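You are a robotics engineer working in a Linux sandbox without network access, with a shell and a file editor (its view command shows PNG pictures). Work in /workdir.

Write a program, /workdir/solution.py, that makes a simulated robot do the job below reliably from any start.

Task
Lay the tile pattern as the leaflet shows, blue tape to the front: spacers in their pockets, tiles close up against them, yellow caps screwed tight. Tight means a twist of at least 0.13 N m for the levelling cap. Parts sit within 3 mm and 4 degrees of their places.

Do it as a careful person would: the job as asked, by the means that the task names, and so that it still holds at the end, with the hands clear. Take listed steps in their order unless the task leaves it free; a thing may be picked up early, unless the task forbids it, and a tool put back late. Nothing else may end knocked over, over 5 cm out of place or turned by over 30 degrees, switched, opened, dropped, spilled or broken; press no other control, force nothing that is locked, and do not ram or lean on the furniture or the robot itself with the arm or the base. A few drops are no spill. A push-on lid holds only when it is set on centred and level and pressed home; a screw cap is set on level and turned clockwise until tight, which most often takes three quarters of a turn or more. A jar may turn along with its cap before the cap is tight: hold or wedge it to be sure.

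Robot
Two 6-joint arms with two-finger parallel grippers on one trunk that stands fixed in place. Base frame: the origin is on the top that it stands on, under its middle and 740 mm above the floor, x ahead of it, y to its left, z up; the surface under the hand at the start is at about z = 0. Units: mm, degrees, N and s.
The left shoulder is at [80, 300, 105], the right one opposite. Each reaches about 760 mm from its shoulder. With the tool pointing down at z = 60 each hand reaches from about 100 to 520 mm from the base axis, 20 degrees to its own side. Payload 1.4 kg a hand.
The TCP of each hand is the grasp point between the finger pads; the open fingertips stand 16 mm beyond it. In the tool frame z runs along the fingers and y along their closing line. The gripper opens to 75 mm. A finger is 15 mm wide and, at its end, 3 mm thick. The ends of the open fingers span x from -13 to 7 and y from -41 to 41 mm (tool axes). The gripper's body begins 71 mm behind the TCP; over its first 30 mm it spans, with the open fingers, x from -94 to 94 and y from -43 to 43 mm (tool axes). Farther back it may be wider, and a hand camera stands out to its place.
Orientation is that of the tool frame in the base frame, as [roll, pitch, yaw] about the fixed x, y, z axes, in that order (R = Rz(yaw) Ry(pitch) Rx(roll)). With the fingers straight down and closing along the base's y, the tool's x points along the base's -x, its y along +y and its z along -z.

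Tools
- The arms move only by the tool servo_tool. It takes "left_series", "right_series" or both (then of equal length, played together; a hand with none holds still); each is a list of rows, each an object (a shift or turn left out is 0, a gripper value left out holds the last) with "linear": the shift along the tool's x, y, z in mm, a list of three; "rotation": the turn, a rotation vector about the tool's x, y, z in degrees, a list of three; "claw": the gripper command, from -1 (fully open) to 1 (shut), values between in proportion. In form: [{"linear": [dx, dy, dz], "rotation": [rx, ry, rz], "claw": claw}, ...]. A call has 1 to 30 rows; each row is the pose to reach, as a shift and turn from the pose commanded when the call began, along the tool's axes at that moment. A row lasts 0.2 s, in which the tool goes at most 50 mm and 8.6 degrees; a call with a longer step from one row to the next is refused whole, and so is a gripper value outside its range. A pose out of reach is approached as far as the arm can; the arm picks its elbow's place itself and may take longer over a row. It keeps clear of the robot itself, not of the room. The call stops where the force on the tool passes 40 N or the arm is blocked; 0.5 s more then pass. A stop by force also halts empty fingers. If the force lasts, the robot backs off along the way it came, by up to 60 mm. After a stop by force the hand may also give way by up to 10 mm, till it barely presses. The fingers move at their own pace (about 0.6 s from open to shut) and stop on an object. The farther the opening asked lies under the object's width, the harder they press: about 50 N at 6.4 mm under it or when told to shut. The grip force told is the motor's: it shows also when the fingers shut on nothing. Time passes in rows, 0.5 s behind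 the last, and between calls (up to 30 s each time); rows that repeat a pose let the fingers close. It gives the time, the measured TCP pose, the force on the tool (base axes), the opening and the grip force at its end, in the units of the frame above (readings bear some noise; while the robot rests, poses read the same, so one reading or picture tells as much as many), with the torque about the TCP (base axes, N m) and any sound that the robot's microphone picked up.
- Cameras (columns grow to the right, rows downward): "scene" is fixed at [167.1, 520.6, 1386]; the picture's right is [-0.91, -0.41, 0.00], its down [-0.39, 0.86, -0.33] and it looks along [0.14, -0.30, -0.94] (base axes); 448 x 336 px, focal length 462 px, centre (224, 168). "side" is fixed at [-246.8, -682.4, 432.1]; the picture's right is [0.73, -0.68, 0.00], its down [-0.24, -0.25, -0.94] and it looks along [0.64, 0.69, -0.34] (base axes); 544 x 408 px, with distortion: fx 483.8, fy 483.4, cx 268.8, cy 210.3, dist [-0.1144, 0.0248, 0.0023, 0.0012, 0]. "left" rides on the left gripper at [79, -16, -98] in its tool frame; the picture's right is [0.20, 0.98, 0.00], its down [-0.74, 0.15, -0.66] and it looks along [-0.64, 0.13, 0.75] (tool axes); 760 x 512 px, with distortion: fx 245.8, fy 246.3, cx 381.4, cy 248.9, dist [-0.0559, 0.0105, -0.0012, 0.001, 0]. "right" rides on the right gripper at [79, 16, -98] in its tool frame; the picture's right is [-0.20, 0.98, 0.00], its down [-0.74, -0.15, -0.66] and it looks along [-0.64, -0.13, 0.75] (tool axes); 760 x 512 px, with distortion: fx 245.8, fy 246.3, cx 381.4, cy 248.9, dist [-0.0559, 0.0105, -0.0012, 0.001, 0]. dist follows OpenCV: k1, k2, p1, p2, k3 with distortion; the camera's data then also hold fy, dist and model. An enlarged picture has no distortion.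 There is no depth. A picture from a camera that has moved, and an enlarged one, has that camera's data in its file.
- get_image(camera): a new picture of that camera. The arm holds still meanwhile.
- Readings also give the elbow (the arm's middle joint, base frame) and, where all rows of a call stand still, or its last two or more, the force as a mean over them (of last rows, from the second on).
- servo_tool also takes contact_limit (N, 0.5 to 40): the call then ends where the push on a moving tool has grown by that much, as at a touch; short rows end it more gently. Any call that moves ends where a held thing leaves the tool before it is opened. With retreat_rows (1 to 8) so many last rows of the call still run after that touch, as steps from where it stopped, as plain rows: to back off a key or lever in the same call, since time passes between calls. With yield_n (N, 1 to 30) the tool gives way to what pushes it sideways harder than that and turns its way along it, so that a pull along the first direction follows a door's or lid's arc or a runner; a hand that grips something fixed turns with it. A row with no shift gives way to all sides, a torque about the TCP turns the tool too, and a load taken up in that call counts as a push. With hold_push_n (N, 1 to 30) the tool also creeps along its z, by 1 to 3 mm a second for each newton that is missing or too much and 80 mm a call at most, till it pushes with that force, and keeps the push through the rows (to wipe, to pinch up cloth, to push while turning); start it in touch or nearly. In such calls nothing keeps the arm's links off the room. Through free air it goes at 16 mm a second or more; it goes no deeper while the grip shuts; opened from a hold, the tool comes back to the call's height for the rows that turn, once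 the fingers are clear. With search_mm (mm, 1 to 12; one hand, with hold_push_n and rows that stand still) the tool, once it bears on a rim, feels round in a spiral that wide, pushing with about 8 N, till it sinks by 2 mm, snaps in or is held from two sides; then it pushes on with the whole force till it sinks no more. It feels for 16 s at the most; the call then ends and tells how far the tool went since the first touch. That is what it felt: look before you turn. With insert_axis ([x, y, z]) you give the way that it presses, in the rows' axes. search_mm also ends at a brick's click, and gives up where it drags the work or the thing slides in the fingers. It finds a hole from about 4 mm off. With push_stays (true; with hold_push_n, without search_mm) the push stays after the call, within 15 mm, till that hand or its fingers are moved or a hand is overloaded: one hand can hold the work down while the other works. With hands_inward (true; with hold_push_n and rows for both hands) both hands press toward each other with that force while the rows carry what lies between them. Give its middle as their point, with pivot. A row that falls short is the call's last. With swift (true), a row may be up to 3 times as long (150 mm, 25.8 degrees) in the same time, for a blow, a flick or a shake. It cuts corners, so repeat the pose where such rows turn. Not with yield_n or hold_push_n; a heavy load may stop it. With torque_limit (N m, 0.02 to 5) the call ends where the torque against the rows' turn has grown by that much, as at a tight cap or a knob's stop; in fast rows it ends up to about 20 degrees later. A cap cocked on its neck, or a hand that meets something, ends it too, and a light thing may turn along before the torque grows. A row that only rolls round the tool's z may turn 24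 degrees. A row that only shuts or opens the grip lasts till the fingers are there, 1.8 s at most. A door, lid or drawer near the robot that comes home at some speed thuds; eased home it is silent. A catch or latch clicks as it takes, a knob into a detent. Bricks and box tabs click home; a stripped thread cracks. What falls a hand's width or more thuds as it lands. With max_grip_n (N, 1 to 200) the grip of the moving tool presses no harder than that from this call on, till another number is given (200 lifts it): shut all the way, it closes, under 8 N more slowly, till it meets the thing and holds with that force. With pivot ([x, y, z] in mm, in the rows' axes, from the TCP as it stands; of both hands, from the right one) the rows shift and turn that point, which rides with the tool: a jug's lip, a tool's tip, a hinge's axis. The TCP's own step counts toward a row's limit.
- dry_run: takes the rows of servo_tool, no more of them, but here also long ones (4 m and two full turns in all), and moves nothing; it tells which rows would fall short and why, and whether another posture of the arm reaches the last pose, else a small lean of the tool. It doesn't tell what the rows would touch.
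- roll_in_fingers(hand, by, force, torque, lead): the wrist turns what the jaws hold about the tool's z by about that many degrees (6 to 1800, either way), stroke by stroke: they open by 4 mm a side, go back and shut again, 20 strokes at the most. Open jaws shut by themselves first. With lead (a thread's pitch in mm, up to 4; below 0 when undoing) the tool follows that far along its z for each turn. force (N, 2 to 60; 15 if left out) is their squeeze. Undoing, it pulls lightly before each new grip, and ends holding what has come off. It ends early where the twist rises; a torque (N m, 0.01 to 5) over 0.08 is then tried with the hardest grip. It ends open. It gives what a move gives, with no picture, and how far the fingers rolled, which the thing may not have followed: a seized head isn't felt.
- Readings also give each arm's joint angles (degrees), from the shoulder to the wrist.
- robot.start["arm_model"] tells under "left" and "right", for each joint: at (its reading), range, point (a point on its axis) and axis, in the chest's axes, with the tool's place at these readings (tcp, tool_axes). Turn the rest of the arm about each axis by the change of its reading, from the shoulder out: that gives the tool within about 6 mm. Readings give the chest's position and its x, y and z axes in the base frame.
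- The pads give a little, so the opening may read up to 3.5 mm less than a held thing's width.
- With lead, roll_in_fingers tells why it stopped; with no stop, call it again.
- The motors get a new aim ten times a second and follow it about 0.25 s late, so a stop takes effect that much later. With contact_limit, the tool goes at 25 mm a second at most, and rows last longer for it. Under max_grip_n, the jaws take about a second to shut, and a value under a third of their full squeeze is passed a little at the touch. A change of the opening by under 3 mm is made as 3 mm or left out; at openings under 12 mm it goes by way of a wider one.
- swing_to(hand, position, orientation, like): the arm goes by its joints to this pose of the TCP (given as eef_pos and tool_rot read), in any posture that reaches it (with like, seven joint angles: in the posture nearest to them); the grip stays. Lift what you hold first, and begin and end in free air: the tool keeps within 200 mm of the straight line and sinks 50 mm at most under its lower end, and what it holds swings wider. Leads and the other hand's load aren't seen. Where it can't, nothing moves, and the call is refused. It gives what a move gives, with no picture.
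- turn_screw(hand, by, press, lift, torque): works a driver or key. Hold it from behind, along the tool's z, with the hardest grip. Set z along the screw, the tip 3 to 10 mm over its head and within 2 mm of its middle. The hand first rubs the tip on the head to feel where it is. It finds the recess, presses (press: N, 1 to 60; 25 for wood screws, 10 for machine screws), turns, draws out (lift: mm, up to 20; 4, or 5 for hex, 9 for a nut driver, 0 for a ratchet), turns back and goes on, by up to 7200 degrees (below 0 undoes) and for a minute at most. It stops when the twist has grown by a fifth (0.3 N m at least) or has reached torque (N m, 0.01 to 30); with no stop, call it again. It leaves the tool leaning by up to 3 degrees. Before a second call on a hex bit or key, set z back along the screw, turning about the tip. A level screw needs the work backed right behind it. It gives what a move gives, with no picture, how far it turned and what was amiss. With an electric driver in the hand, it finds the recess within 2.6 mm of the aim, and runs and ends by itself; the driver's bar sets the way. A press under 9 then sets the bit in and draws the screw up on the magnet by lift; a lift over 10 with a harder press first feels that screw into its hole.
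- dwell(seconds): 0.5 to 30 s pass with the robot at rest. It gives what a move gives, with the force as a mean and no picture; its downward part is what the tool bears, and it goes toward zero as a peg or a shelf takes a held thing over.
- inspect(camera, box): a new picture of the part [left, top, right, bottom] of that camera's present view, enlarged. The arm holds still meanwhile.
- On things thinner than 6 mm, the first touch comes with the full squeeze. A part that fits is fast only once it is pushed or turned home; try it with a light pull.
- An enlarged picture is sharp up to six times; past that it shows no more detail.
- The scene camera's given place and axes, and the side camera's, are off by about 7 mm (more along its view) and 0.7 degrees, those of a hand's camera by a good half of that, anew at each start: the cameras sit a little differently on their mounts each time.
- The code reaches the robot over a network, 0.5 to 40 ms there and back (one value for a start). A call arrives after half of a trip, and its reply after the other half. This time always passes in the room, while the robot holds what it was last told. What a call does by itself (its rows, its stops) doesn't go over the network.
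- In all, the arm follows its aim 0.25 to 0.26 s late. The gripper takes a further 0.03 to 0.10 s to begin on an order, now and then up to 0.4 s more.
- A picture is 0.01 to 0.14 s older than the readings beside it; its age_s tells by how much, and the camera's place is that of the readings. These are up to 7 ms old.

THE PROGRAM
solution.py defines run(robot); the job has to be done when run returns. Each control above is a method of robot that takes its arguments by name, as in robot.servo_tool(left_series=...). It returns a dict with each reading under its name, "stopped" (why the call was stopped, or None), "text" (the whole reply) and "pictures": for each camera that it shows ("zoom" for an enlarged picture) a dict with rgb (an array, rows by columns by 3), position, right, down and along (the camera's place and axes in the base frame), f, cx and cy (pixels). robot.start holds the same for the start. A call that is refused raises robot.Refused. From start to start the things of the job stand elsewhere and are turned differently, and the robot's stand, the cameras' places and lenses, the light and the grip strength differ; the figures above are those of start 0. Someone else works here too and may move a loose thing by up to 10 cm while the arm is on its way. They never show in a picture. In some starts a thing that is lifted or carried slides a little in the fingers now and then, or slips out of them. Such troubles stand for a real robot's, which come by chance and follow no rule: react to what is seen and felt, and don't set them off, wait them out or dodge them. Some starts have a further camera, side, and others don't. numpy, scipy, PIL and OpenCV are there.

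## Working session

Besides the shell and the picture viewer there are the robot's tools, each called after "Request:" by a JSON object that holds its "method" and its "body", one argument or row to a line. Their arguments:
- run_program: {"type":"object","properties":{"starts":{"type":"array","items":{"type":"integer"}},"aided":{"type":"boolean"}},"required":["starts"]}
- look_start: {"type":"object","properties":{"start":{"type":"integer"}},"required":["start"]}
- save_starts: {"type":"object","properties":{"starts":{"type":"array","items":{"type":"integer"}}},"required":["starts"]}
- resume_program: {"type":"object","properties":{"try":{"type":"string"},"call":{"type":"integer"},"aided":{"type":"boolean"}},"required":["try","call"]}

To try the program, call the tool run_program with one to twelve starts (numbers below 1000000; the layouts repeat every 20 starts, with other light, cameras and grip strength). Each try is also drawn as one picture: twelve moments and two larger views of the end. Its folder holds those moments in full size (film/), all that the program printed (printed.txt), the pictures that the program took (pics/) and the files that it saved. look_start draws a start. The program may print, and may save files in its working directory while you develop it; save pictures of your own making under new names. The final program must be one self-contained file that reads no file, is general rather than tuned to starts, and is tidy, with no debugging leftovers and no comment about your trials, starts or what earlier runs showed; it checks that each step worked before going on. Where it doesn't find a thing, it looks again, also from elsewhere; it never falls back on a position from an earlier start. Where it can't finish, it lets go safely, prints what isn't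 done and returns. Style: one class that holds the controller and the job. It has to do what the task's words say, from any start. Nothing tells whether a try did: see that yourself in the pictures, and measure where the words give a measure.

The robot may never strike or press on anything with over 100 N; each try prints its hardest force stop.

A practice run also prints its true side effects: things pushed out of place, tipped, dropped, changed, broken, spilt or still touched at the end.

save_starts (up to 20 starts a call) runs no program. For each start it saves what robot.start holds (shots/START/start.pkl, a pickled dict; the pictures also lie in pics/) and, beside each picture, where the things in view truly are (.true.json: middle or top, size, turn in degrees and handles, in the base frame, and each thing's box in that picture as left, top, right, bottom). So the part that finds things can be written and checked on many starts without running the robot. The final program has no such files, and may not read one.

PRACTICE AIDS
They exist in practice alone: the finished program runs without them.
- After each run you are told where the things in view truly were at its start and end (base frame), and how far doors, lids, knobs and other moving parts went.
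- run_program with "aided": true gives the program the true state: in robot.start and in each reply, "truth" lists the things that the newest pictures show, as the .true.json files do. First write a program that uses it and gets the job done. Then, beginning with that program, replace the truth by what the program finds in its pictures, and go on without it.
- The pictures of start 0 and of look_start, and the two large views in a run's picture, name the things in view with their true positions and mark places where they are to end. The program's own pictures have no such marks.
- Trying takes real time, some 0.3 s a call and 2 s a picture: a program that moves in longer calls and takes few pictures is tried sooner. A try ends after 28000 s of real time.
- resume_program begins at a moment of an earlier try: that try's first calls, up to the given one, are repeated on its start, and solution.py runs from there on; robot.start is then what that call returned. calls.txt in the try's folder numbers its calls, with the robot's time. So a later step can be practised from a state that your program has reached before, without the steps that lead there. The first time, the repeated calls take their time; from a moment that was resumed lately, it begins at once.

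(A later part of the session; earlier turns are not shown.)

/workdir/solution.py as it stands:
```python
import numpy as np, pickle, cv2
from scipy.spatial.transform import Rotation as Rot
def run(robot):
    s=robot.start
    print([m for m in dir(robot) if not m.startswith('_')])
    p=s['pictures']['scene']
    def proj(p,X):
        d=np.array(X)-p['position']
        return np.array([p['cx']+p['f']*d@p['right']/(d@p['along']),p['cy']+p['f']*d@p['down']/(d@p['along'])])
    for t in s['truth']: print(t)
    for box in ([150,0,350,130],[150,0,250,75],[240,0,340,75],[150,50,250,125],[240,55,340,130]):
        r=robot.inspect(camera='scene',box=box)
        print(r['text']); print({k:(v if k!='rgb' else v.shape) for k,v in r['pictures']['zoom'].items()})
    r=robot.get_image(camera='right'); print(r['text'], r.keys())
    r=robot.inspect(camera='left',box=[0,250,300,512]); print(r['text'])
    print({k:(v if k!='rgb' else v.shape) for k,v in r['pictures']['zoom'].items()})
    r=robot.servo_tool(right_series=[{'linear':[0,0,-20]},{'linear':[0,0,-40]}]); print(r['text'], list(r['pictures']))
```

Request:
{"method": "run_program", "body": {
  "starts": [1],
  "aided": true
}}

```text
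start 1: the program ran to its end; ended at 1 s after 8 calls; force stops 0; side effects: none; picture: runs/003_start1/film.png
truly, at the start (base frame, mm): backer board middle [344.0, -53.0, 23.0], turned 85.0 degrees; glazed tile middle [370.0, 325.0, 23.0], turned -90.0 degrees; glazed tile middle [265.0, 195.0, 23.0], turned -90.0 degrees; glazed tile middle [370.0, -315.0, 23.0], turned -90.0 degrees; glazed tile middle [475.0, 195.0, 23.0], turned -90.0 degrees; glazed tile middle [475.0, -315.0, 23.0], turned -90.0 degrees; glazed tile middle [265.0, 325.0, 23.0], turned -90.0 degrees; glazed tile middle [265.0, -315.0, 23.0], turned -90.0 degrees; glazed tile middle [370.0, 195.0, 23.0], turned -90.0 degrees; glazed tile middle [475.0, 325.0, 23.0], turned -90.0 degrees; levelling spacer middle [236.0, -401.0, 32.0], turned -32.0 degrees; levelling spacer middle [330.0, -410.0, 32.0], turned -90.0 degrees; levelling spacer middle [392.0, -397.0, 32.0], turned -136.0 degrees; levelling spacer middle [490.0, -410.0, 32.0], turned -90.0 degrees; levelling cap middle [250.0, -472.0, 24.0], turned -90.0 degrees; levelling cap middle [330.0, -472.0, 24.0], turned -90.0 degrees
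truly, at the end (base frame, mm): backer board middle [344.0, -53.0, 23.0], turned 85.0 degrees; glazed tile middle [370.0, 325.0, 23.0], turned -90.0 degrees; glazed tile middle [265.0, 195.0, 23.0], turned -90.0 degrees; glazed tile middle [370.0, -315.0, 23.0], turned -90.0 degrees; glazed tile middle [475.0, 195.0, 23.0], turned -90.0 degrees; glazed tile middle [475.0, -315.0, 23.0], turned -90.0 degrees; glazed tile middle [265.0, 325.0, 23.0], turned -90.0 degrees; glazed tile middle [265.0, -315.0, 23.0], turned -90.0 degrees; glazed tile middle [370.0, 195.0, 23.0], turned -90.0 degrees; glazed tile middle [475.0, 325.0, 23.0], turned -90.0 degrees; levelling spacer middle [236.0, -401.0, 32.0], turned -32.0 degrees; levelling spacer middle [330.0, -410.0, 32.0], turned -90.0 degrees; levelling spacer middle [392.0, -397.0, 32.0], turned -136.0 degrees; levelling spacer middle [490.0, -410.0, 32.0], turned -90.0 degrees; levelling cap middle [250.0, -472.0, 24.0], turned -90.0 degrees; levelling cap middle [330.0, -472.0, 24.0], turned -90.0 degrees
796,  0.    ]), 'down': array([-0.9401, -0.1926, -0.2813]), 'along': array([ 0.2756,  0.0565, -0.9596]), 'f': 1029.7, 'cx': 165.8, 'cy': 376.3, 'age_s': 0.061, 'rgb': (336, 448, 3)}
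4.48 times; it has an f, cx and cy of its own
{'position': array([  66.2, -124. , 1111.4]), 'right': array([ 0.2007, -0.9796,  0.    ]), 'down': array([-0.9401, -0.1926, -0.2813]), 'along': array([ 0.2756,  0.0565, -0.9596]), 'f': 2059.3, 'cx': 331.5, 'cy': 752.6, 'age_s': 0.044, 'rgb': (336, 448, 3)}
4.48 times; it has an f, cx and cy of its own
{'position': array([  66.2, -124. , 1111.4]), 'right': array([ 0.2007, -0.9796,  0.    ]), 'down': array([-0.9401, -0.1926, -0.2813]), 'along': array([ 0.2756,  0.0565, -0.9596]), 'f': 2059.3, 'cx': -71.7, 'cy': 752.6, 'age_s': 0.084, 'rgb': (336, 448, 3)}
4.48 times; it has an f, cx and cy of its own
{'position': array([  66.2, -124. , 1111.4]), 'right': array([ 0.2007, -0.9796,  0.    ]), 'down': array([-0.9401, -0.1926, -0.2813]), 'along': array([ 0.2756,  0.0565, -0.9596]), 'f': 2059.3, 'cx': 331.5, 'cy': 528.6, 'age_s': 0.067, 'rgb': (336, 448, 3)}
4.48 times; it has an f, cx and cy of its own
{'position': array([  66.2, -124. , 1111.4]), 'right': array([ 0.2007, -0.9796,  0.    ]), 'down': array([-0.9401, -0.1926, -0.2813]), 'along': array([ 0.2756,  0.0565, -0.9596]), 'f': 2059.3, 'cx': -71.7, 'cy': 506.2, 'age_s': 0.05, 'rgb': (336, 448, 3)}
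taken dict_keys(['stopped', 'text', 'taken', 'truth', 'pictures'])
1.80 times; it has an f, cx and cy of its own
{'position': array([321.6, 281.1, 212.1]), 'right': array([-0.2016,  0.9795, -0.0026]), 'down': array([0.749 , 0.1559, 0.6439]), 'along': array([ 0.6311,  0.1279, -0.7651]), 'f': 441.4, 'cx': 770.0, 'cy': -2.2, 'age_s': 0.037, 'rgb': (511, 760, 3)}
t: 1.4
left_eef_pos: [398.6, 295.9, 112.1]
left_tool_rot: [-179.6, -0.9, -180.0]
left_ft_force: [0.9, -0.5, 0.7]
left_ft_torque: [-0.01, -0.02, 0.03]
left_gripper_width: 75.0
left_grip_force: 0.1
left_joint angles: [0.4, 25.6, 0.0, 76.2, 79.1, 89.6, 0.4]
left_elbow: [193.8, 299.0, 343.1]
right_eef_pos: [216.8, -511.5, 158.8]
right_tool_rot: [-179.4, -0.1, 179.9]
right_ft_force: [-2.0, 2.0, -1.3]
right_ft_torque: [0.0, 0.0, 0.01]
right_gripper_width: 75.0
right_grip_force: 0.0
right_joint angles: [-46.2, 4.4, 0.0, 92.4, 82.9, 90.5, -46.2]
right_elbow: [88.1, -328.8, 367.8]
right joints allow a turn about the tool's z of: [170.0, -70.0]
chest position: [-0.1, 0.2, 104.9]
chest axes: [[1.0, 0.0, 0.0], [0.0, 1.0, 0.0], [0.0, 0.0, 1.0]] []
```

```bash
cd /workdir; ls -R runs; cat runs/003_start1/printed.txt | head -30 | cut -c1-400; cat runs/003_start1/calls.txt
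```

```text
runs:
002_start12
003_start1

runs/002_start12:
pics

runs/002_start12/pics:
000_left.json
000_left.png
000_right.json
000_right.png
000_scene.json
000_scene.png
000_side.json
000_side.png

runs/003_start1:
calls.txt
film
film.png
pics
printed.txt
solution.py

runs/003_start1/film:
00_0s.png
01_0s.png
02_0s.png
03_0s.png
04_0s.png
05_0s.png
06_1s.png
07_1s.png
08_1s.png
09_1s.png
10_1s.png
11_1s.png

runs/003_start1/pics:
000_left.json
000_left.png
000_right.json
000_right.png
000_scene.json
000_scene.png
000_side.json
000_side.png
001_zoom.json
001_zoom.png
002_zoom.json
002_zoom.png
003_zoom.json
003_zoom.png
004_zoom.json
004_zoom.png
005_zoom.json
005_zoom.png
006_right.json
006_right.png
007_zoom.json
007_zoom.png
['Refused', 'start']
{'name': 'backer board', 'centre': [344.0, -53.0, 23.0], 'size': [336.0, 230.0, 22.0], 'yaw': 85.0, 'tilt': 0, 'foot_top_z': [12.0, 34.0]}
{'name': 'glazed tile', 'centre': [370.0, 325.0, 23.0], 'size': [100.0, 50.0, 9.0], 'yaw': -90.0, 'tilt': 0, 'foot_top_z': [18.0, 27.0]}
{'name': 'glazed tile', 'centre': [265.0, 195.0, 23.0], 'size': [100.0, 50.0, 9.0], 'yaw': -90.0, 'tilt': 0, 'foot_top_z': [18.0, 27.0]}
{'name': 'glazed tile', 'centre': [370.0, -315.0, 23.0], 'size': [100.0, 50.0, 9.0], 'yaw': -90.0, 'tilt': 0, 'foot_top_z': [18.0, 27.0]}
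{'name': 'glazed tile', 'centre': [475.0, 195.0, 23.0], 'size': [100.0, 50.0, 9.0], 'yaw': -90.0, 'tilt': 0, 'foot_top_z': [18.0, 27.0]}
{'name': 'glazed tile', 'centre': [475.0, -315.0, 23.0], 'size': [100.0, 50.0, 9.0], 'yaw': -90.0, 'tilt': 0, 'foot_top_z': [18.0, 27.0]}
{'name': 'glazed tile', 'centre': [265.0, 325.0, 23.0], 'size': [100.0, 50.0, 9.0], 'yaw': -90.0, 'tilt': 0, 'foot_top_z': [18.0, 27.0]}
{'name': 'glazed tile', 'centre': [265.0, -315.0, 23.0], 'size': [100.0, 50.0, 9.0], 'yaw': -90.0, 'tilt': 0, 'foot_top_z': [18.0, 27.0]}
{'name': 'glazed tile', 'centre': [370.0, 195.0, 23.0], 'size': [100.0, 50.0, 9.0], 'yaw': -90.0, 'tilt': 0, 'foot_top_z': [18.0, 27.0]}
{'name': 'glazed tile', 'centre': [475.0, 325.0, 23.0], 'size': [100.0, 50.0, 9.0], 'yaw': -90.0, 'tilt': 0, 'foot_top_z': [18.0, 27.0]}
{'name': 'levelling spacer', 'centre': [236.0, -401.0, 32.0], 'size': [24.0, 24.0, 40.0], 'yaw': -32.0, 'tilt': 0, 'foot_top_z': [12.0, 52.0]}
{'name': 'levelling spacer', 'centre': [330.0, -410.0, 32.0], 'size': [24.0, 24.0, 40.0], 'yaw': -90.0, 'tilt': 0, 'foot_top_z': [12.0, 52.0]}
{'name': 'levelling spacer', 'centre': [392.0, -397.0, 32.0], 'size': [24.0, 24.0, 40.0], 'yaw': -136.0, 'tilt': 0, 'foot_top_z': [12.0, 52.0]}
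{'name': 'levelling spacer', 'centre': [490.0, -410.0, 32.0], 'size': [24.0, 24.0, 40.0], 'yaw': -90.0, 'tilt': 0, 'foot_top_z': [12.0, 52.0]}
{'name': 'levelling cap', 'centre': [250.0, -472.0, 24.0], 'size': [38.0, 38.0, 24.0], 'yaw': -90.0, 'tilt': 0, 'foot_top_z': [12.0, 36.0]}
{'name': 'levelling cap', 'centre': [330.0, -472.0, 24.0], 'size': [38.0, 38.0, 24.0], 'yaw': -90.0, 'tilt': 0, 'foot_top_z': [12.0, 36.0]}
2.24 times; it has an f, cx and cy of its own
{'position': array([  66.2, -124. , 1111.4]), 'right': array([ 0.2007, -0.9796,  0.    ]), 'down': array([-0.9401, -0.1926, -0.2813]), 'along': array([ 0.2756,  0.0565, -0.9596]), 'f': 1029.7, 'cx': 165.8, 'cy': 376.3, 'age_s': 0.061, 'rgb': (336, 448, 3)}
4.48 times; it has an f, cx and cy of its own
{'position': array([  66.2, -124. , 1111.4]), 'right': array([ 0.2007, -0.9796,  0.    ]), 'down': array([-0.9401, -0.1926, -0.2813]), 'along': array([ 0.2756,  0.0565, -0.9596]), 'f': 2059.3, 'cx': 331.5, 'cy': 752.6, 'age_s': 0.044, 'rgb': (336, 448, 3)}
4.48 times; it has an f, cx and cy of its own
{'position': array([  66.2, -124. , 1111.4]), 'right': array([ 0.2007, -0.9796,  0.    ]), 'down': array([-0.9401, -0.1926, -0.2813]), 'along': array([ 0.2756,  0.0565, -0.9596]), 'f': 2059.3, 'cx': -71.7, 'cy': 752.6, 'age_s': 0.084, 'rgb': (336, 448, 3)}
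4.48 times; it has an f, cx and cy of its own
{'position': array([  66.2, -124. , 1111.4]), 'right': array([ 0.2007, -0.9796,  0.    ]), 'down': array([-0.9401, -0.1926, -0.2813]), 'along': array([ 0.2756,  0.0565, -0.9596]), 'f': 2059.3, 'cx': 331.5, 'cy': 528.6, 'age_s': 0.067, 'rgb': (336, 448, 3)}
4.48 times; it has an f, cx and cy of its own
{'position': array([  66.2, -124. , 1111.4]), 'right': array([ 0.2007, -0.9796,  0.    ]), 'down': array([-0.9401, -0.1926, -0.2813]), 'along': array([ 0.2756,  0.0565, -0.9596]), 'f': 2059.3, 'cx': -71.7, 'cy': 506.2, 'age_s': 0.05, 'rgb': (336, 448, 3)}
taken dict_keys(['stopped', 'text', 'taken', 'truth', 'pictures'])
1.80 times; it has an f, cx and cy of its own
{'position': array([321.6, 281.1, 212.1]), 'right': array([-0.2016,  0.9795, -0.0026]), 'down': array([0.749 , 0.1559, 0.6439]), 'along': array([ 0.6311,  0.1279, -0.7651]), 'f': 441.4, 'cx': 770.0, 'cy': -2.2, 'age_s': 0.037, 'rgb': (511, 760, 3)}
1 0.1 s inspect
2 0.1 s inspect
3 0.2 s inspect
4 0.2 s inspect
5 0.3 s inspect
6 0.3 s get_image
7 0.4 s inspect
8 1.4 s servo_tool
```

View /workdir/runs/003_start1/film.png

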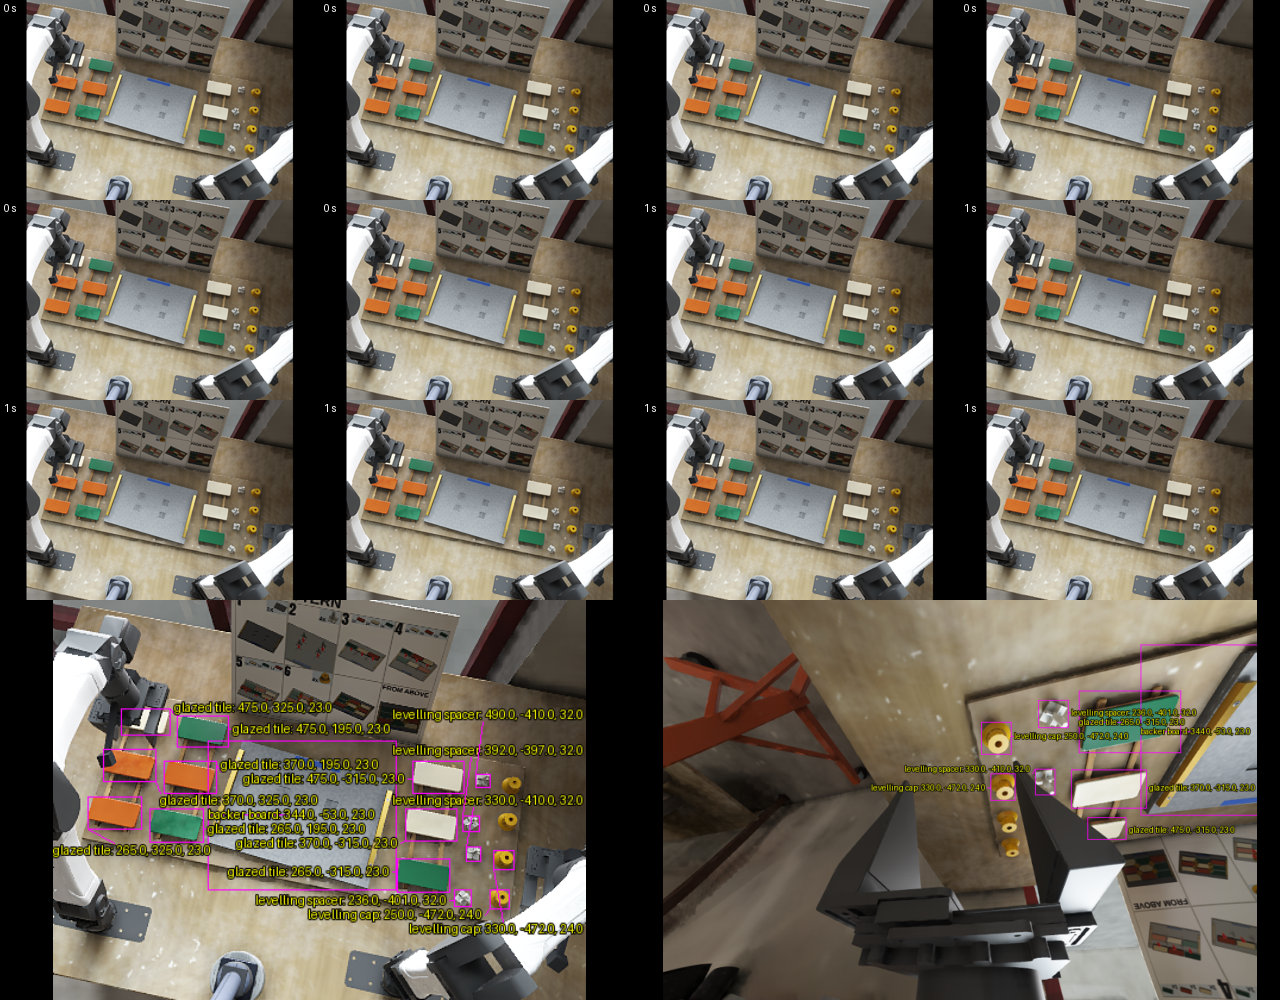

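```bash
cd /workdir; python3 -c "
import cv2,numpy as np
I=[cv2.imread(f'runs/003_start1/pics/00{i}_zoom.png') for i in (2,3,4,5)]
m=np.vstack([np.hstack(I[:2]),np.hstack(I[2:])])
m=cv2.resize(m,None,fx=2,fy=2,interpolation=cv2.INTER_CUBIC)
m=np.clip(m*1.6,0,255).astype(np.uint8)
cv2.imwrite('tmp/a.png',m)"
```

```text
(no output)
```

View /workdir/tmp/a.png

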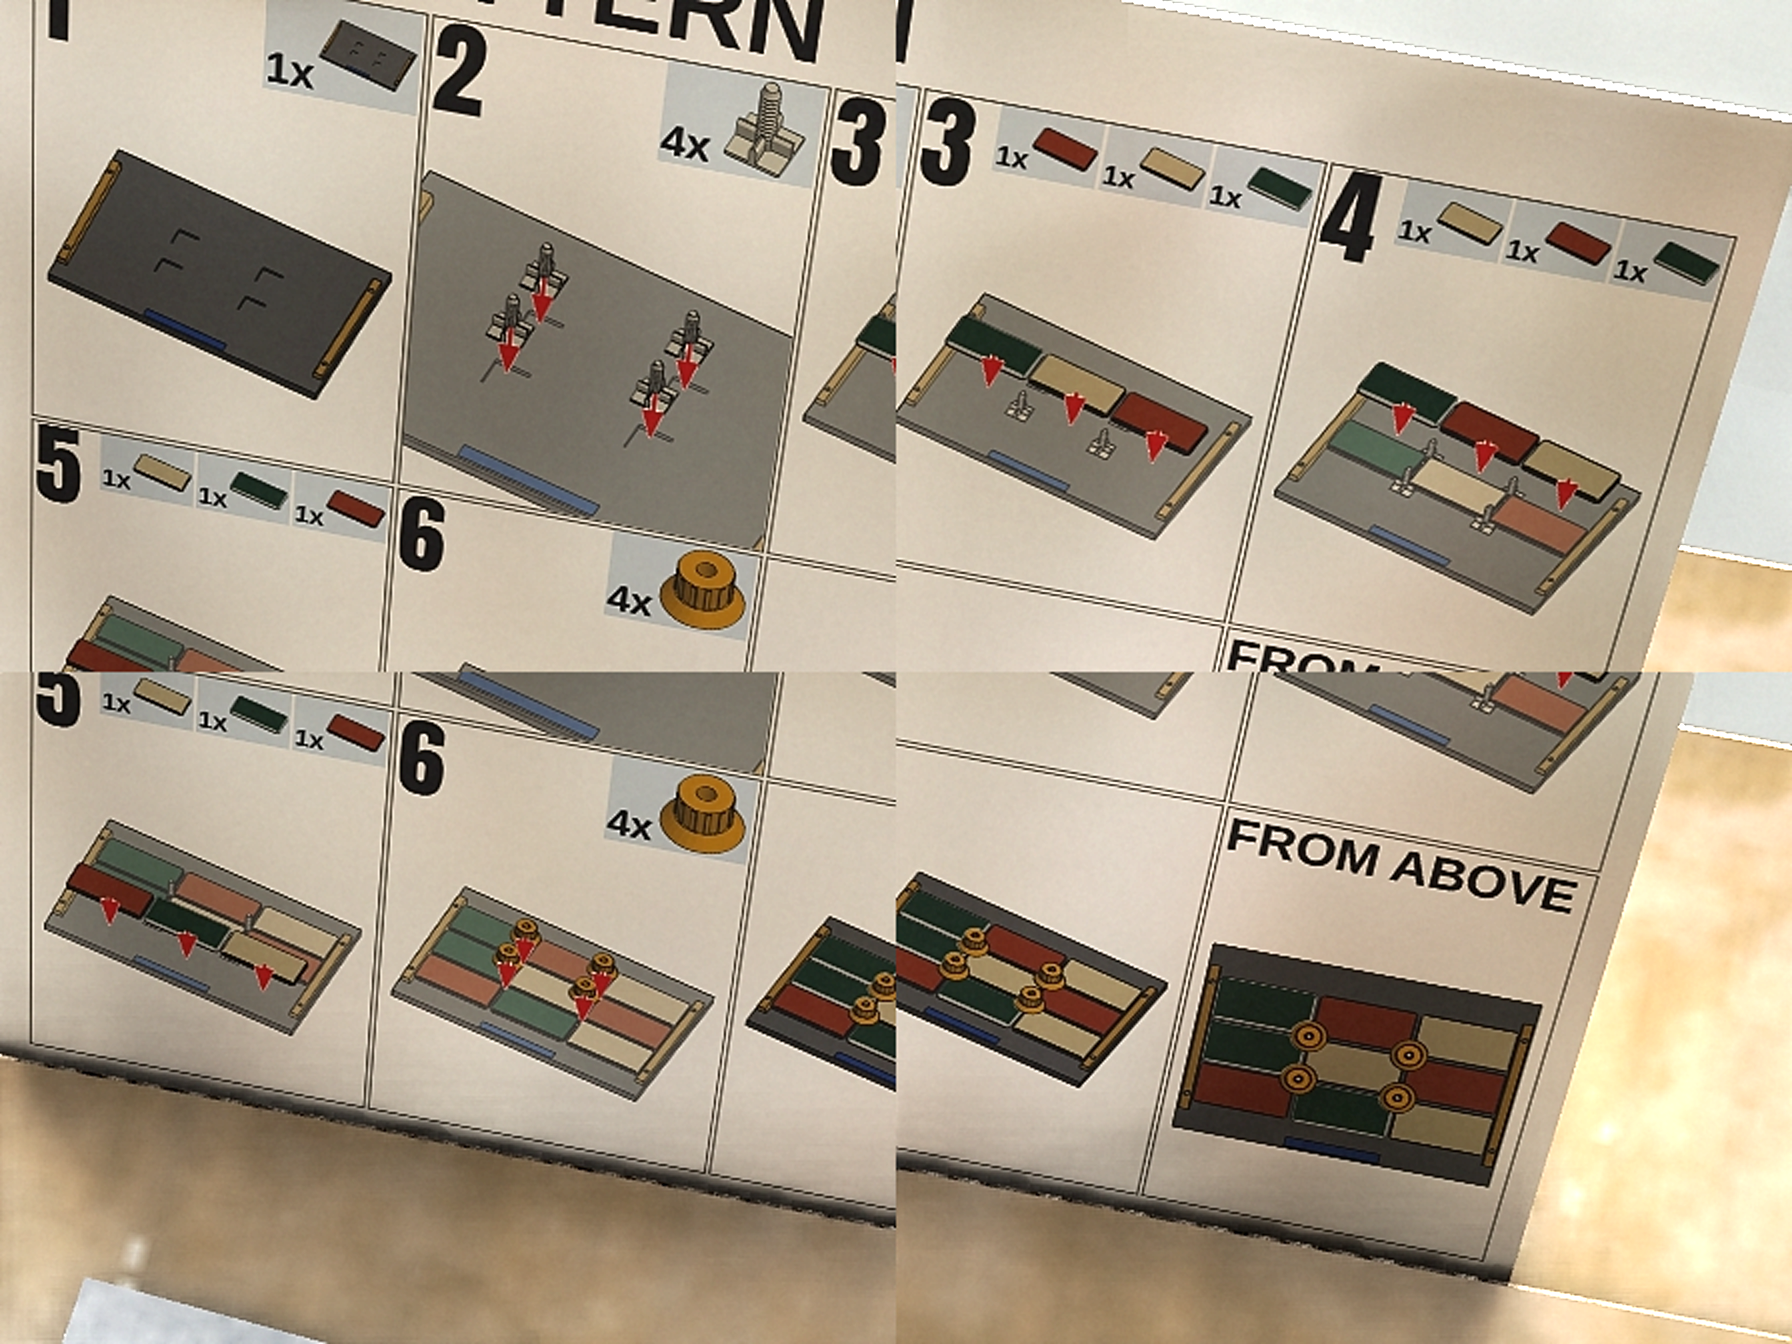

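```bash
cd /workdir; python3 -c "
import cv2,numpy as np
a=cv2.imread('runs/002_start12/pics/000_scene.png'); b=cv2.imread('runs/002_start12/pics/000_side.png')
a=cv2.resize(a,(896,672),interpolation=cv2.INTER_CUBIC); b=cv2.resize(b,(896,672),interpolation=cv2.INTER_CUBIC)
c=cv2.imread('runs/002_start12/pics/000_left.png'); d=cv2.imread('runs/002_start12/pics/000_right.png')
c=cv2.resize(c,(896,604)); d=cv2.resize(d,(896,604))
cv2.imwrite('tmp/a.png',np.vstack([np.hstack([a,b]),np.hstack([c,d])]))"
```

```text
(no output)
```

View /workdir/tmp/a.png

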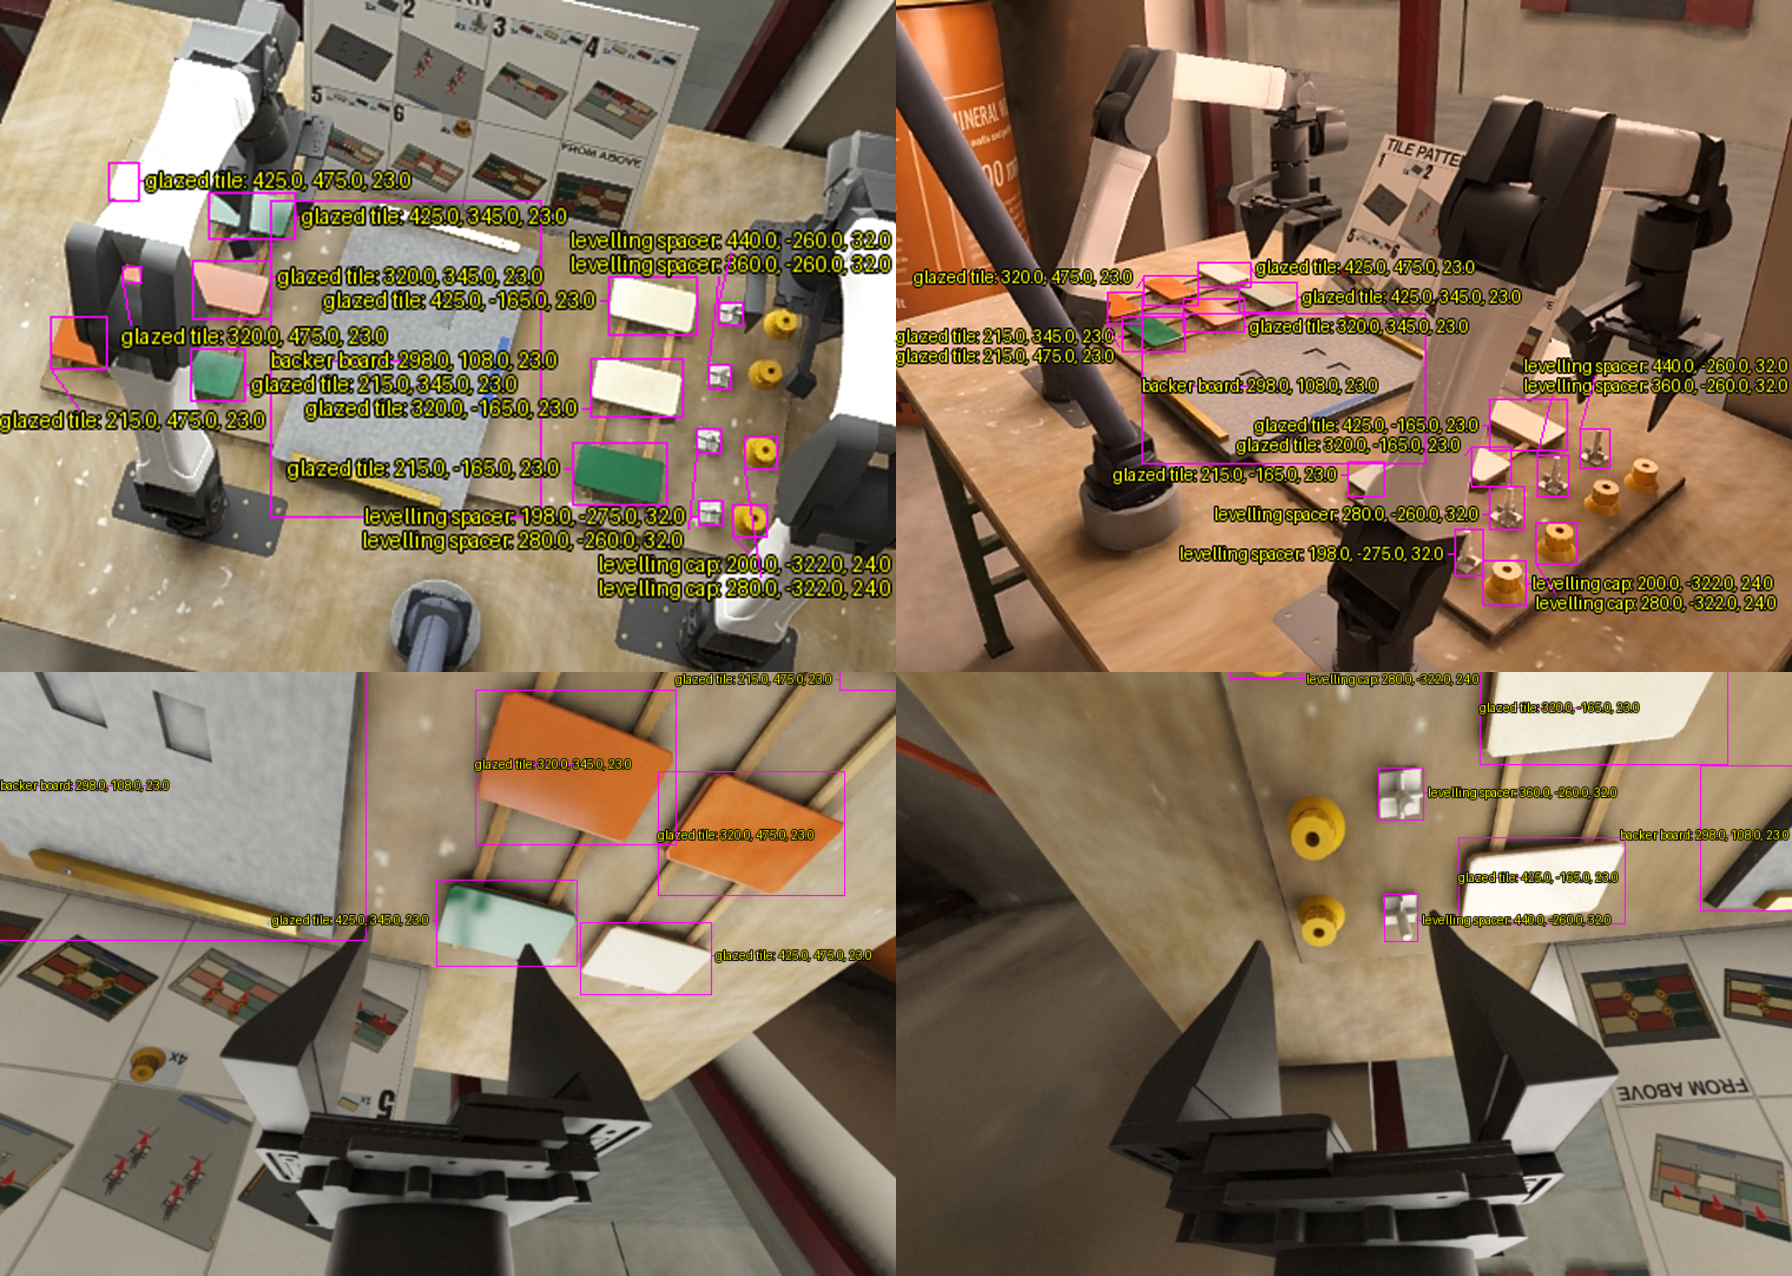

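```bash
mkdir -p /workdir/dev; cd /workdir; cat > dev/xlib.py <<'EOF'
import numpy as np, pickle, cv2, time
from scipy.spatial.transform import Rotation as Rot
def pose(r,h):
    T=np.eye(4); T[:3,:3]=Rot.from_euler('xyz',r[h+'_tool_rot'],degrees=True).as_matrix(); T[:3,3]=r[h+'_eef_pos']; return T
def down(p,heading=0,lean=0):
    T=np.eye(4); T[:3,:3]=(Rot.from_euler('z',heading,degrees=True)*Rot.from_euler('y',-lean,degrees=True)).as_matrix()@np.diag([-1.,1,-1]); T[:3,3]=p; return T
class X:
    def __init__(s,robot):
        s.rb=robot; s.r=robot.start; s.log=[]; s.cmd={h:pose(s.r,h) for h in('left','right')}
    def servo(s,h,rows,**k):
        s.r=s.rb.servo_tool(**{h+'_series':rows},**k)
        D=np.eye(4); D[:3,:3]=Rot.from_rotvec(rows[-1].get('rotation',[0,0,0]),degrees=True).as_matrix(); D[:3,3]=rows[-1].get('linear',[0,0,0])
        s.cmd[h]=s.cmd[h]@D
        s.log.append(dict(kind='servo',h=h,rows=rows,k=k,cmd=s.cmd[h].copy(),r={a:b for a,b in s.r.items() if a!='pictures'}))
        if s.r['stopped']: print('STOP',s.r['stopped'])
        return s.r
    def rel(s,h,D,step=30,hold=0,claw=None,**k):
        v=D[:3,3]; w=Rot.from_matrix(D[:3,:3]).as_rotvec(degrees=True)
        n=int(max(1,np.ceil(np.linalg.norm(v)/step),np.ceil(np.linalg.norm(w)/8)))
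        rows=[{'linear':(v*(i+1)/n).tolist(),'rotation':(w*(i+1)/n).tolist()} for i in range(n)]
        rows+= [dict(rows[-1]) for _ in range(hold)]
        if claw is not None:
            for r in rows: r['claw']=claw
        return s.servo(h,rows,**k)
    def cmdto(s,h,T,**k): return s.rel(h,np.linalg.inv(s.cmd[h])@T,**k)
    def goto(s,h,T,it=2,**k):
        s.cmdto(h,T,**k)
        for i in range(it):
            s.rel(h,np.linalg.inv(pose(s.r,h))@T)
    def err(s,h,T):
        M=pose(s.r,h); return np.round(M[:3,3]-T[:3,3],1), np.round(Rot.from_matrix(M[:3,:3]@T[:3,:3].T).as_rotvec(degrees=True),1)
    def pic(s,cam,box=None,tag=''):
        r=s.rb.get_image(camera=cam) if box is None else s.rb.inspect(camera=cam,box=[float(b) for b in box])
        p=list(r['pictures'].values())[0]
        s.log.append(dict(kind='pic',cam=cam,box=box,tag=tag,p=p,truth=r.get('truth'),r={a:b for a,b in s.r.items() if a!='pictures'}))
        return p
    def save(s): pickle.dump(s.log,open('log.pkl','wb'))
def proj(p,X):
    d=np.array(X,float)-p['position']; x=d@p['right']/(d@p['along']); y=d@p['down']/(d@p['along'])
    if 'dist' in p:
        k1,k2,p1,p2,k3=p['dist']; r2=x*x+y*y; g=1+k1*r2+k2*r2*r2
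        x,y=x*g+2*p1*x*y+p2*(r2+2*x*x),y*g+p1*(r2+2*y*y)+2*p2*x*y
    return np.array([p['cx']+p['f']*x,p['cy']+p.get('fy',p['f'])*y])
EOF
cat > dev/e1.py <<'EOF'
def run(robot):
    x=X(robot); h='right'
    def look(P,hw=70):
        p=x.pic(h); u=proj(p,P); x.pic(h,[u[0]-hw,u[1]-hw*.674,u[0]+hw,u[1]+hw*.674])
    for T,P in ((down([330,-310,85]),[330,-310,25]),(down([350,-310,85],90),[330,-372,25]),(down([330,-372,70]),[330,-372,25]),(down([370,-215,80],90),[370,-265,27]),
                (down([343,-11,70],90),[343,-11,24]),(down([370,20,130],90),[370,-11,24]),(down([343,-11,70],0),[343,-11,24])):
        up=x.cmd[h].copy(); up[2,3]=130; x.cmdto(h,up)
        U=T.copy(); U[2,3]=130; x.cmdto(h,U)
        x.cmdto(h,T); print('first',x.err(h,T))
        for i in range(4):
            x.rel(h,np.linalg.inv(pose(x.r,h))@T); print('  ',x.err(h,T),x.r['right_ft_force'],x.r['right_joint angles'])
        look(P)
    x.save()
EOF
cat dev/xlib.py dev/e1.py > solution.py
```

```text
(no output)
```

Request:
{"method": "run_program", "body": {
  "starts": [0],
  "aided": true
}}

```text
start 0: the program ran to its end; ended at 50 s after 63 calls; force stops 1, the hardest at 40 N; side effects: none; picture: runs/004_start0/film.png
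truly, at the start (base frame, mm): backer board middle [370.0, 40.0, 23.0], turned -90.0 degrees; glazed tile middle [370.0, 425.0, 23.0], turned -90.0 degrees; glazed tile middle [265.0, 295.0, 23.0], turned -90.0 degrees; glazed tile middle [370.0, -215.0, 23.0], turned -90.0 degrees; glazed tile middle [475.0, 295.0, 23.0], turned -90.0 degrees; glazed tile middle [475.0, -215.0, 23.0], turned -90.0 degrees; glazed tile middle [265.0, 425.0, 23.0], turned -90.0 degrees; glazed tile middle [265.0, -215.0, 23.0], turned -90.0 degrees; glazed tile middle [370.0, 295.0, 23.0], turned -90.0 degrees; glazed tile middle [475.0, 425.0, 23.0], turned -90.0 degrees; levelling spacer middle [250.0, -310.0, 32.0], turned -90.0 degrees; levelling spacer middle [330.0, -310.0, 32.0], turned -90.0 degrees; levelling spacer middle [410.0, -310.0, 32.0], turned -90.0 degrees; levelling spacer middle [490.0, -310.0, 32.0], turned -90.0 degrees; levelling cap middle [250.0, -372.0, 24.0], turned -90.0 degrees; levelling cap middle [328.0, -390.0, 24.0], turned -78.0 degrees
truly, at the end (base frame, mm): backer board middle [375.0, 42.0, 23.0], turned -89.0 degrees; glazed tile middle [370.0, 425.0, 23.0], turned -90.0 degrees; glazed tile middle [265.0, 295.0, 23.0], turned -90.0 degrees; glazed tile middle [370.0, -215.0, 23.0], turned -90.0 degrees; glazed tile middle [475.0, 295.0, 23.0], turned -90.0 degrees; glazed tile middle [475.0, -215.0, 23.0], turned -90.0 degrees; glazed tile middle [265.0, 425.0, 23.0], turned -90.0 degrees; glazed tile middle [266.0, -214.0, 23.0], turned -89.0 degrees; glazed tile middle [370.0, 295.0, 23.0], turned -90.0 degrees; glazed tile middle [475.0, 425.0, 23.0], turned -90.0 degrees; levelling spacer middle [250.0, -310.0, 32.0], turned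 -90.0 degrees; levelling spacer middle [330.0, -310.0, 32.0], turned -90.0 degrees; levelling spacer middle [410.0, -310.0, 32.0], turned -90.0 degrees; levelling spacer middle [490.0, -310.0, 32.0], turned -90.0 degrees; levelling cap middle [250.0, -372.0, 24.0], turned -90.0 degrees; levelling cap middle [328.0, -390.0, 24.0], turned -78.0 degrees
-12.9, 12.4, 0.0, 104.2, 63.7, 90.1, -12.7]
   (array([-0.9, -0.5, -1.6]), array([ 0.2, -0.1,  0.1])) [0.2, -0.1, 0.2] [-13.2, 12.0, 0.0, 104.2, 63.7, 89.8, -13.3]
first (array([-0.7,  0.3,  2.2]), array([ 0.3, -0. , -0.2]))
   (array([-0.2, -0.9,  0.6]), array([-0.1,  0.1, -0.1])) [-0.4, -0.2, 0.6] [22.5, 14.6, 0.0, 98.2, 67.2, 90.1, -67.4]
   (array([ 0.1,  0.2, -1.3]), array([ 0. , -0. ,  0.1])) [-0.8, 0.3, 1.1] [22.6, 14.7, 0.0, 98.4, 66.9, 90.0, -67.5]
   (array([ 0. , -0.1, -1.2]), array([-0. ,  0.1,  0.1])) [0.0, 1.3, -0.1] [22.6, 14.7, 0.0, 98.4, 66.9, 90.0, -67.5]
   (array([-0.1, -0.3, -1.1]), array([-0.1,  0.1,  0.1])) [0.4, -0.3, 0.3] [22.5, 14.7, 0.0, 98.4, 67.0, 90.0, -67.5]
first (array([-0.6, -9.6, -5.9]), array([-0. ,  0.2,  0.2]))
   (array([-0.1, -0.7,  5.4]), array([ 0.7, -0.7, -0.2])) [-3.2, -3.5, -0.9] [49.6, 37.3, 0.0, 66.2, 75.5, 90.1, -40.2]
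   (array([-0.7, -0.7, -1. ]), array([-0.2,  0.2, -0.1])) [-4.5, -4.5, -1.9] [49.6, 38.7, 0.0, 65.5, 76.0, 90.0, -40.3]
   (array([ 0.3,  0.4, -0.8]), array([-0.1,  0. ,  0. ])) [-2.2, -2.5, -1.0] [49.7, 38.8, 0.0, 65.2, 76.0, 90.1, -40.3]
   (array([ 0.5, -0.2, -0.2]), array([-0.1,  0. ,  0. ])) [-0.2, -1.2, -0.2] [49.6, 38.8, 0.0, 65.1, 76.2, 90.0, -40.4]
first (array([-23.3, -25.5, -13.2]), array([ 0.5, -0.5,  0.2]))
   (array([-23.2, -25.3, -13. ]), array([ 0.5, -0.5,  0.2])) [-3.4, -3.4, -3.0] [49.8, 41.3, 0.0, 50.0, 87.9, 90.0, -40.5]
   (array([-20.8, -24.7, -12.4]), array([ 0.8, -0.7,  0.1])) [-1.9, -3.4, -0.8] [49.6, 41.7, 0.0, 49.2, 88.0, 90.0, -40.5]
   (array([-20.4, -23.9, -13. ]), array([ 0.8, -0.8,  0.1])) [-0.8, -0.8, 0.0] [49.6, 41.8, 0.0, 49.1, 88.0, 90.0, -40.5]
   (array([-19.5, -22.3, -12.3]), array([ 1. , -0.9,  0.1])) [-1.2, -1.1, -0.9] [49.7, 42.2, 0.0, 48.3, 88.2, 90.0, -40.5]
STOP stopped in row 2 (right hand): the force on the tool passed its limit at 40 N (the readings are from after the stop); the commanded pose is now the measured one
first (array([ -96.9, -112.9,  -36.2]), array([ 4.8, -4.3,  0.9]))
   (array([-3.3, -0.4, -1.7]), array([-0. ,  0.2, -0. ])) [-4.3, -3.0, -1.4] [41.7, 37.9, 0.0, 67.0, 75.3, 89.9, 41.7]
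   (array([ 0.7,  0.9, -0.4]), array([-0. , -0.2, -0.1])) [-2.4, -1.8, -0.3] [41.5, 38.5, 0.0, 65.6, 75.7, 90.1, 41.6]
   (array([ 0.1, -0.1, -0.1]), array([-0.2,  0.1,  0.1])) [-2.6, -2.9, -1.6] [41.5, 38.7, 0.0, 65.3, 76.2, 90.1, 41.4]
   (array([ 1.1, -0.3, -1.4]), array([ 0. , -0. , -0.1])) [1.3, 0.5, 0.8] [41.3, 38.6, 0.0, 65.7, 75.7, 90.0, 41.4]
```

```bash
cd /workdir; d=$(ls -d runs/* | tail -1); ls $d $d/pics; cat $d/printed.txt
```

```text
runs/004_start0:
calls.txt
film
film.png
log.pkl
pics
printed.txt
solution.py

runs/004_start0/pics:
000_left.json
000_left.png
000_right.json
000_right.png
000_scene.json
000_scene.png
000_side.json
000_side.png
009_right.json
009_right.png
010_zoom.json
010_zoom.png
019_right.json
019_right.png
020_zoom.json
020_zoom.png
029_right.json
029_right.png
030_zoom.json
030_zoom.png
040_right.json
040_right.png
041_zoom.json
041_zoom.png
050_right.json
050_right.png
051_zoom.json
051_zoom.png
060_right.json
060_right.png
061_zoom.json
061_zoom.png
070_right.json
070_right.png
071_zoom.json
071_zoom.png
first (array([-0.1, -0.6,  1.9]), array([ 0.2, -0.3, -0.2]))
   (array([-0.8,  0.4,  0.2]), array([ 0.2,  0.2, -0. ])) [0.2, -0.7, 1.1] [-1.8, 9.8, 0.0, 103.1, 67.3, 89.8, -1.9]
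   (array([ 0.2,  0.3, -1. ]), array([-0.1, -0. ,  0.2])) [2.7, -0.5, 0.4] [-1.7, 9.9, 0.0, 103.2, 66.9, 90.1, -1.9]
   (array([ 0.2,  0.1, -1.1]), array([-0.1, -0. ,  0.2])) [0.1, 0.1, 0.3] [-1.7, 10.0, 0.0, 103.1, 67.0, 90.1, -1.9]
   (array([ 0.4, -0.3,  0.3]), array([-0.1,  0.1, -0.1])) [-1.4, 0.4, -0.6] [-1.9, 10.0, 0.0, 102.8, 67.3, 90.1, -1.7]
first (array([0.6, 0.4, 1.2]), array([-0. , -0.2,  0. ]))
   (array([-0.3, -0.3, -0.4]), array([-0. , -0.1, -0.1])) [0.4, 0.2, 0.9] [6.6, 5.0, 0.0, 108.6, 66.4, 90.0, -83.3]
   (array([-0.3, -0.3, -0.8]), array([ 0. ,  0.1, -0.1])) [0.1, -0.2, 0.5] [6.7, 5.1, 0.0, 108.6, 66.4, 90.0, -83.3]
   (array([-0.3, -0.2, -0.7]), array([ 0. ,  0.1, -0.1])) [-0.3, 0.4, 0.0] [6.7, 5.1, 0.0, 108.5, 66.4, 90.0, -83.3]
   (array([ 0.1, -0.2,  0.3]), array([-0. , -0. , -0.1])) [-1.0, -0.6, 0.4] [6.7, 5.1, 0.0, 108.3, 66.6, 90.0, -83.3]
first (array([ 0.3, -0.7,  5.3]), array([-0.2, -0.3,  0.3]))
   (array([ 0.6,  0.7, -0.5]), array([-0.1,  0.2, -0.1])) [0.3, -0.6, 0.5] [-12.7, 12.5, 0.0, 103.4, 64.3, 90.2, -12.6]
   (array([-0.2,  0.1, -0.5]), array([-0.1,  0.3, -0.2])) [1.7, 0.0, 0.4] [-12.9, 12.4, 0.0, 103.6, 64.3, 90.2, -12.7]
   (array([-0.6,  0.3, -3.2]), array([ 0. ,  0.3, -0.2])) [1.2, 0.3, -0.1] [-12.9, 12.4, 0.0, 104.2, 63.7, 90.1, -12.7]
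   (array([-0.9, -0.5, -1.6]), array([ 0.2, -0.1,  0.1])) [0.2, -0.1, 0.2] [-13.2, 12.0, 0.0, 104.2, 63.7, 89.8, -13.3]
first (array([-0.7,  0.3,  2.2]), array([ 0.3, -0. , -0.2]))
   (array([-0.2, -0.9,  0.6]), array([-0.1,  0.1, -0.1])) [-0.4, -0.2, 0.6] [22.5, 14.6, 0.0, 98.2, 67.2, 90.1, -67.4]
   (array([ 0.1,  0.2, -1.3]), array([ 0. , -0. ,  0.1])) [-0.8, 0.3, 1.1] [22.6, 14.7, 0.0, 98.4, 66.9, 90.0, -67.5]
   (array([ 0. , -0.1, -1.2]), array([-0. ,  0.1,  0.1])) [0.0, 1.3, -0.1] [22.6, 14.7, 0.0, 98.4, 66.9, 90.0, -67.5]
   (array([-0.1, -0.3, -1.1]), array([-0.1,  0.1,  0.1])) [0.4, -0.3, 0.3] [22.5, 14.7, 0.0, 98.4, 67.0, 90.0, -67.5]
first (array([-0.6, -9.6, -5.9]), array([-0. ,  0.2,  0.2]))
   (array([-0.1, -0.7,  5.4]), array([ 0.7, -0.7, -0.2])) [-3.2, -3.5, -0.9] [49.6, 37.3, 0.0, 66.2, 75.5, 90.1, -40.2]
   (array([-0.7, -0.7, -1. ]), array([-0.2,  0.2, -0.1])) [-4.5, -4.5, -1.9] [49.6, 38.7, 0.0, 65.5, 76.0, 90.0, -40.3]
   (array([ 0.3,  0.4, -0.8]), array([-0.1,  0. ,  0. ])) [-2.2, -2.5, -1.0] [49.7, 38.8, 0.0, 65.2, 76.0, 90.1, -40.3]
   (array([ 0.5, -0.2, -0.2]), array([-0.1,  0. ,  0. ])) [-0.2, -1.2, -0.2] [49.6, 38.8, 0.0, 65.1, 76.2, 90.0, -40.4]
first (array([-23.3, -25.5, -13.2]), array([ 0.5, -0.5,  0.2]))
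   (array([-23.2, -25.3, -13. ]), array([ 0.5, -0.5,  0.2])) [-3.4, -3.4, -3.0] [49.8, 41.3, 0.0, 50.0, 87.9, 90.0, -40.5]
   (array([-20.8, -24.7, -12.4]), array([ 0.8, -0.7,  0.1])) [-1.9, -3.4, -0.8] [49.6, 41.7, 0.0, 49.2, 88.0, 90.0, -40.5]
   (array([-20.4, -23.9, -13. ]), array([ 0.8, -0.8,  0.1])) [-0.8, -0.8, 0.0] [49.6, 41.8, 0.0, 49.1, 88.0, 90.0, -40.5]
   (array([-19.5, -22.3, -12.3]), array([ 1. , -0.9,  0.1])) [-1.2, -1.1, -0.9] [49.7, 42.2, 0.0, 48.3, 88.2, 90.0, -40.5]
STOP stopped in row 2 (right hand): the force on the tool passed its limit at 40 N (the readings are from after the stop); the commanded pose is now the measured one
first (array([ -96.9, -112.9,  -36.2]), array([ 4.8, -4.3,  0.9]))
   (array([-3.3, -0.4, -1.7]), array([-0. ,  0.2, -0. ])) [-4.3, -3.0, -1.4] [41.7, 37.9, 0.0, 67.0, 75.3, 89.9, 41.7]
   (array([ 0.7,  0.9, -0.4]), array([-0. , -0.2, -0.1])) [-2.4, -1.8, -0.3] [41.5, 38.5, 0.0, 65.6, 75.7, 90.1, 41.6]
   (array([ 0.1, -0.1, -0.1]), array([-0.2,  0.1,  0.1])) [-2.6, -2.9, -1.6] [41.5, 38.7, 0.0, 65.3, 76.2, 90.1, 41.4]
   (array([ 1.1, -0.3, -1.4]), array([ 0. , -0. , -0.1])) [1.3, 0.5, 0.8] [41.3, 38.6, 0.0, 65.7, 75.7, 90.0, 41.4]
```

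```bash
cd /workdir; cat > dev/mont.py <<'EOF'
import sys,cv2,numpy as np
def mont(ims,cols,out='tmp/a.png',w=None):
    ims=[cv2.imread(i) if isinstance(i,str) else i for i in ims]
    ims=[cv2.cvtColor(i,cv2.COLOR_GRAY2BGR) if i.ndim==2 else i for i in ims]
    W=w or max(i.shape[1] for i in ims)
    ims=[cv2.resize(i,(W,int(round(i.shape[0]*W/i.shape[1]))),interpolation=cv2.INTER_AREA if i.shape[1]>W else cv2.INTER_CUBIC) for i in ims]
    H=max(i.shape[0] for i in ims)
    ims=[cv2.copyMakeBorder(i,0,H-i.shape[0],0,0,cv2.BORDER_CONSTANT) for i in ims]
    while len(ims)%cols: ims.append(np.zeros_like(ims[0]))
    cv2.imwrite(out,np.vstack([np.hstack(ims[r:r+cols]) for r in range(0,len(ims),cols)]))
if __name__=='__main__':
    mont(sys.argv[3:],int(sys.argv[1]),w=int(sys.argv[2]) or None)
EOF
P=runs/004_start0/pics; python3 dev/mont.py 2 0 $P/009_right.png $P/010_zoom.png $P/019_right.png $P/020_zoom.png $P/029_right.png $P/030_zoom.png; cp tmp/a.png tmp/b.png;  python3 dev/mont.py 2 0 $P/040_right.png $P/041_zoom.png $P/050_right.png $P/051_zoom.png $P/060_right.png $P/061_zoom.png
```

```text
(no output)
```

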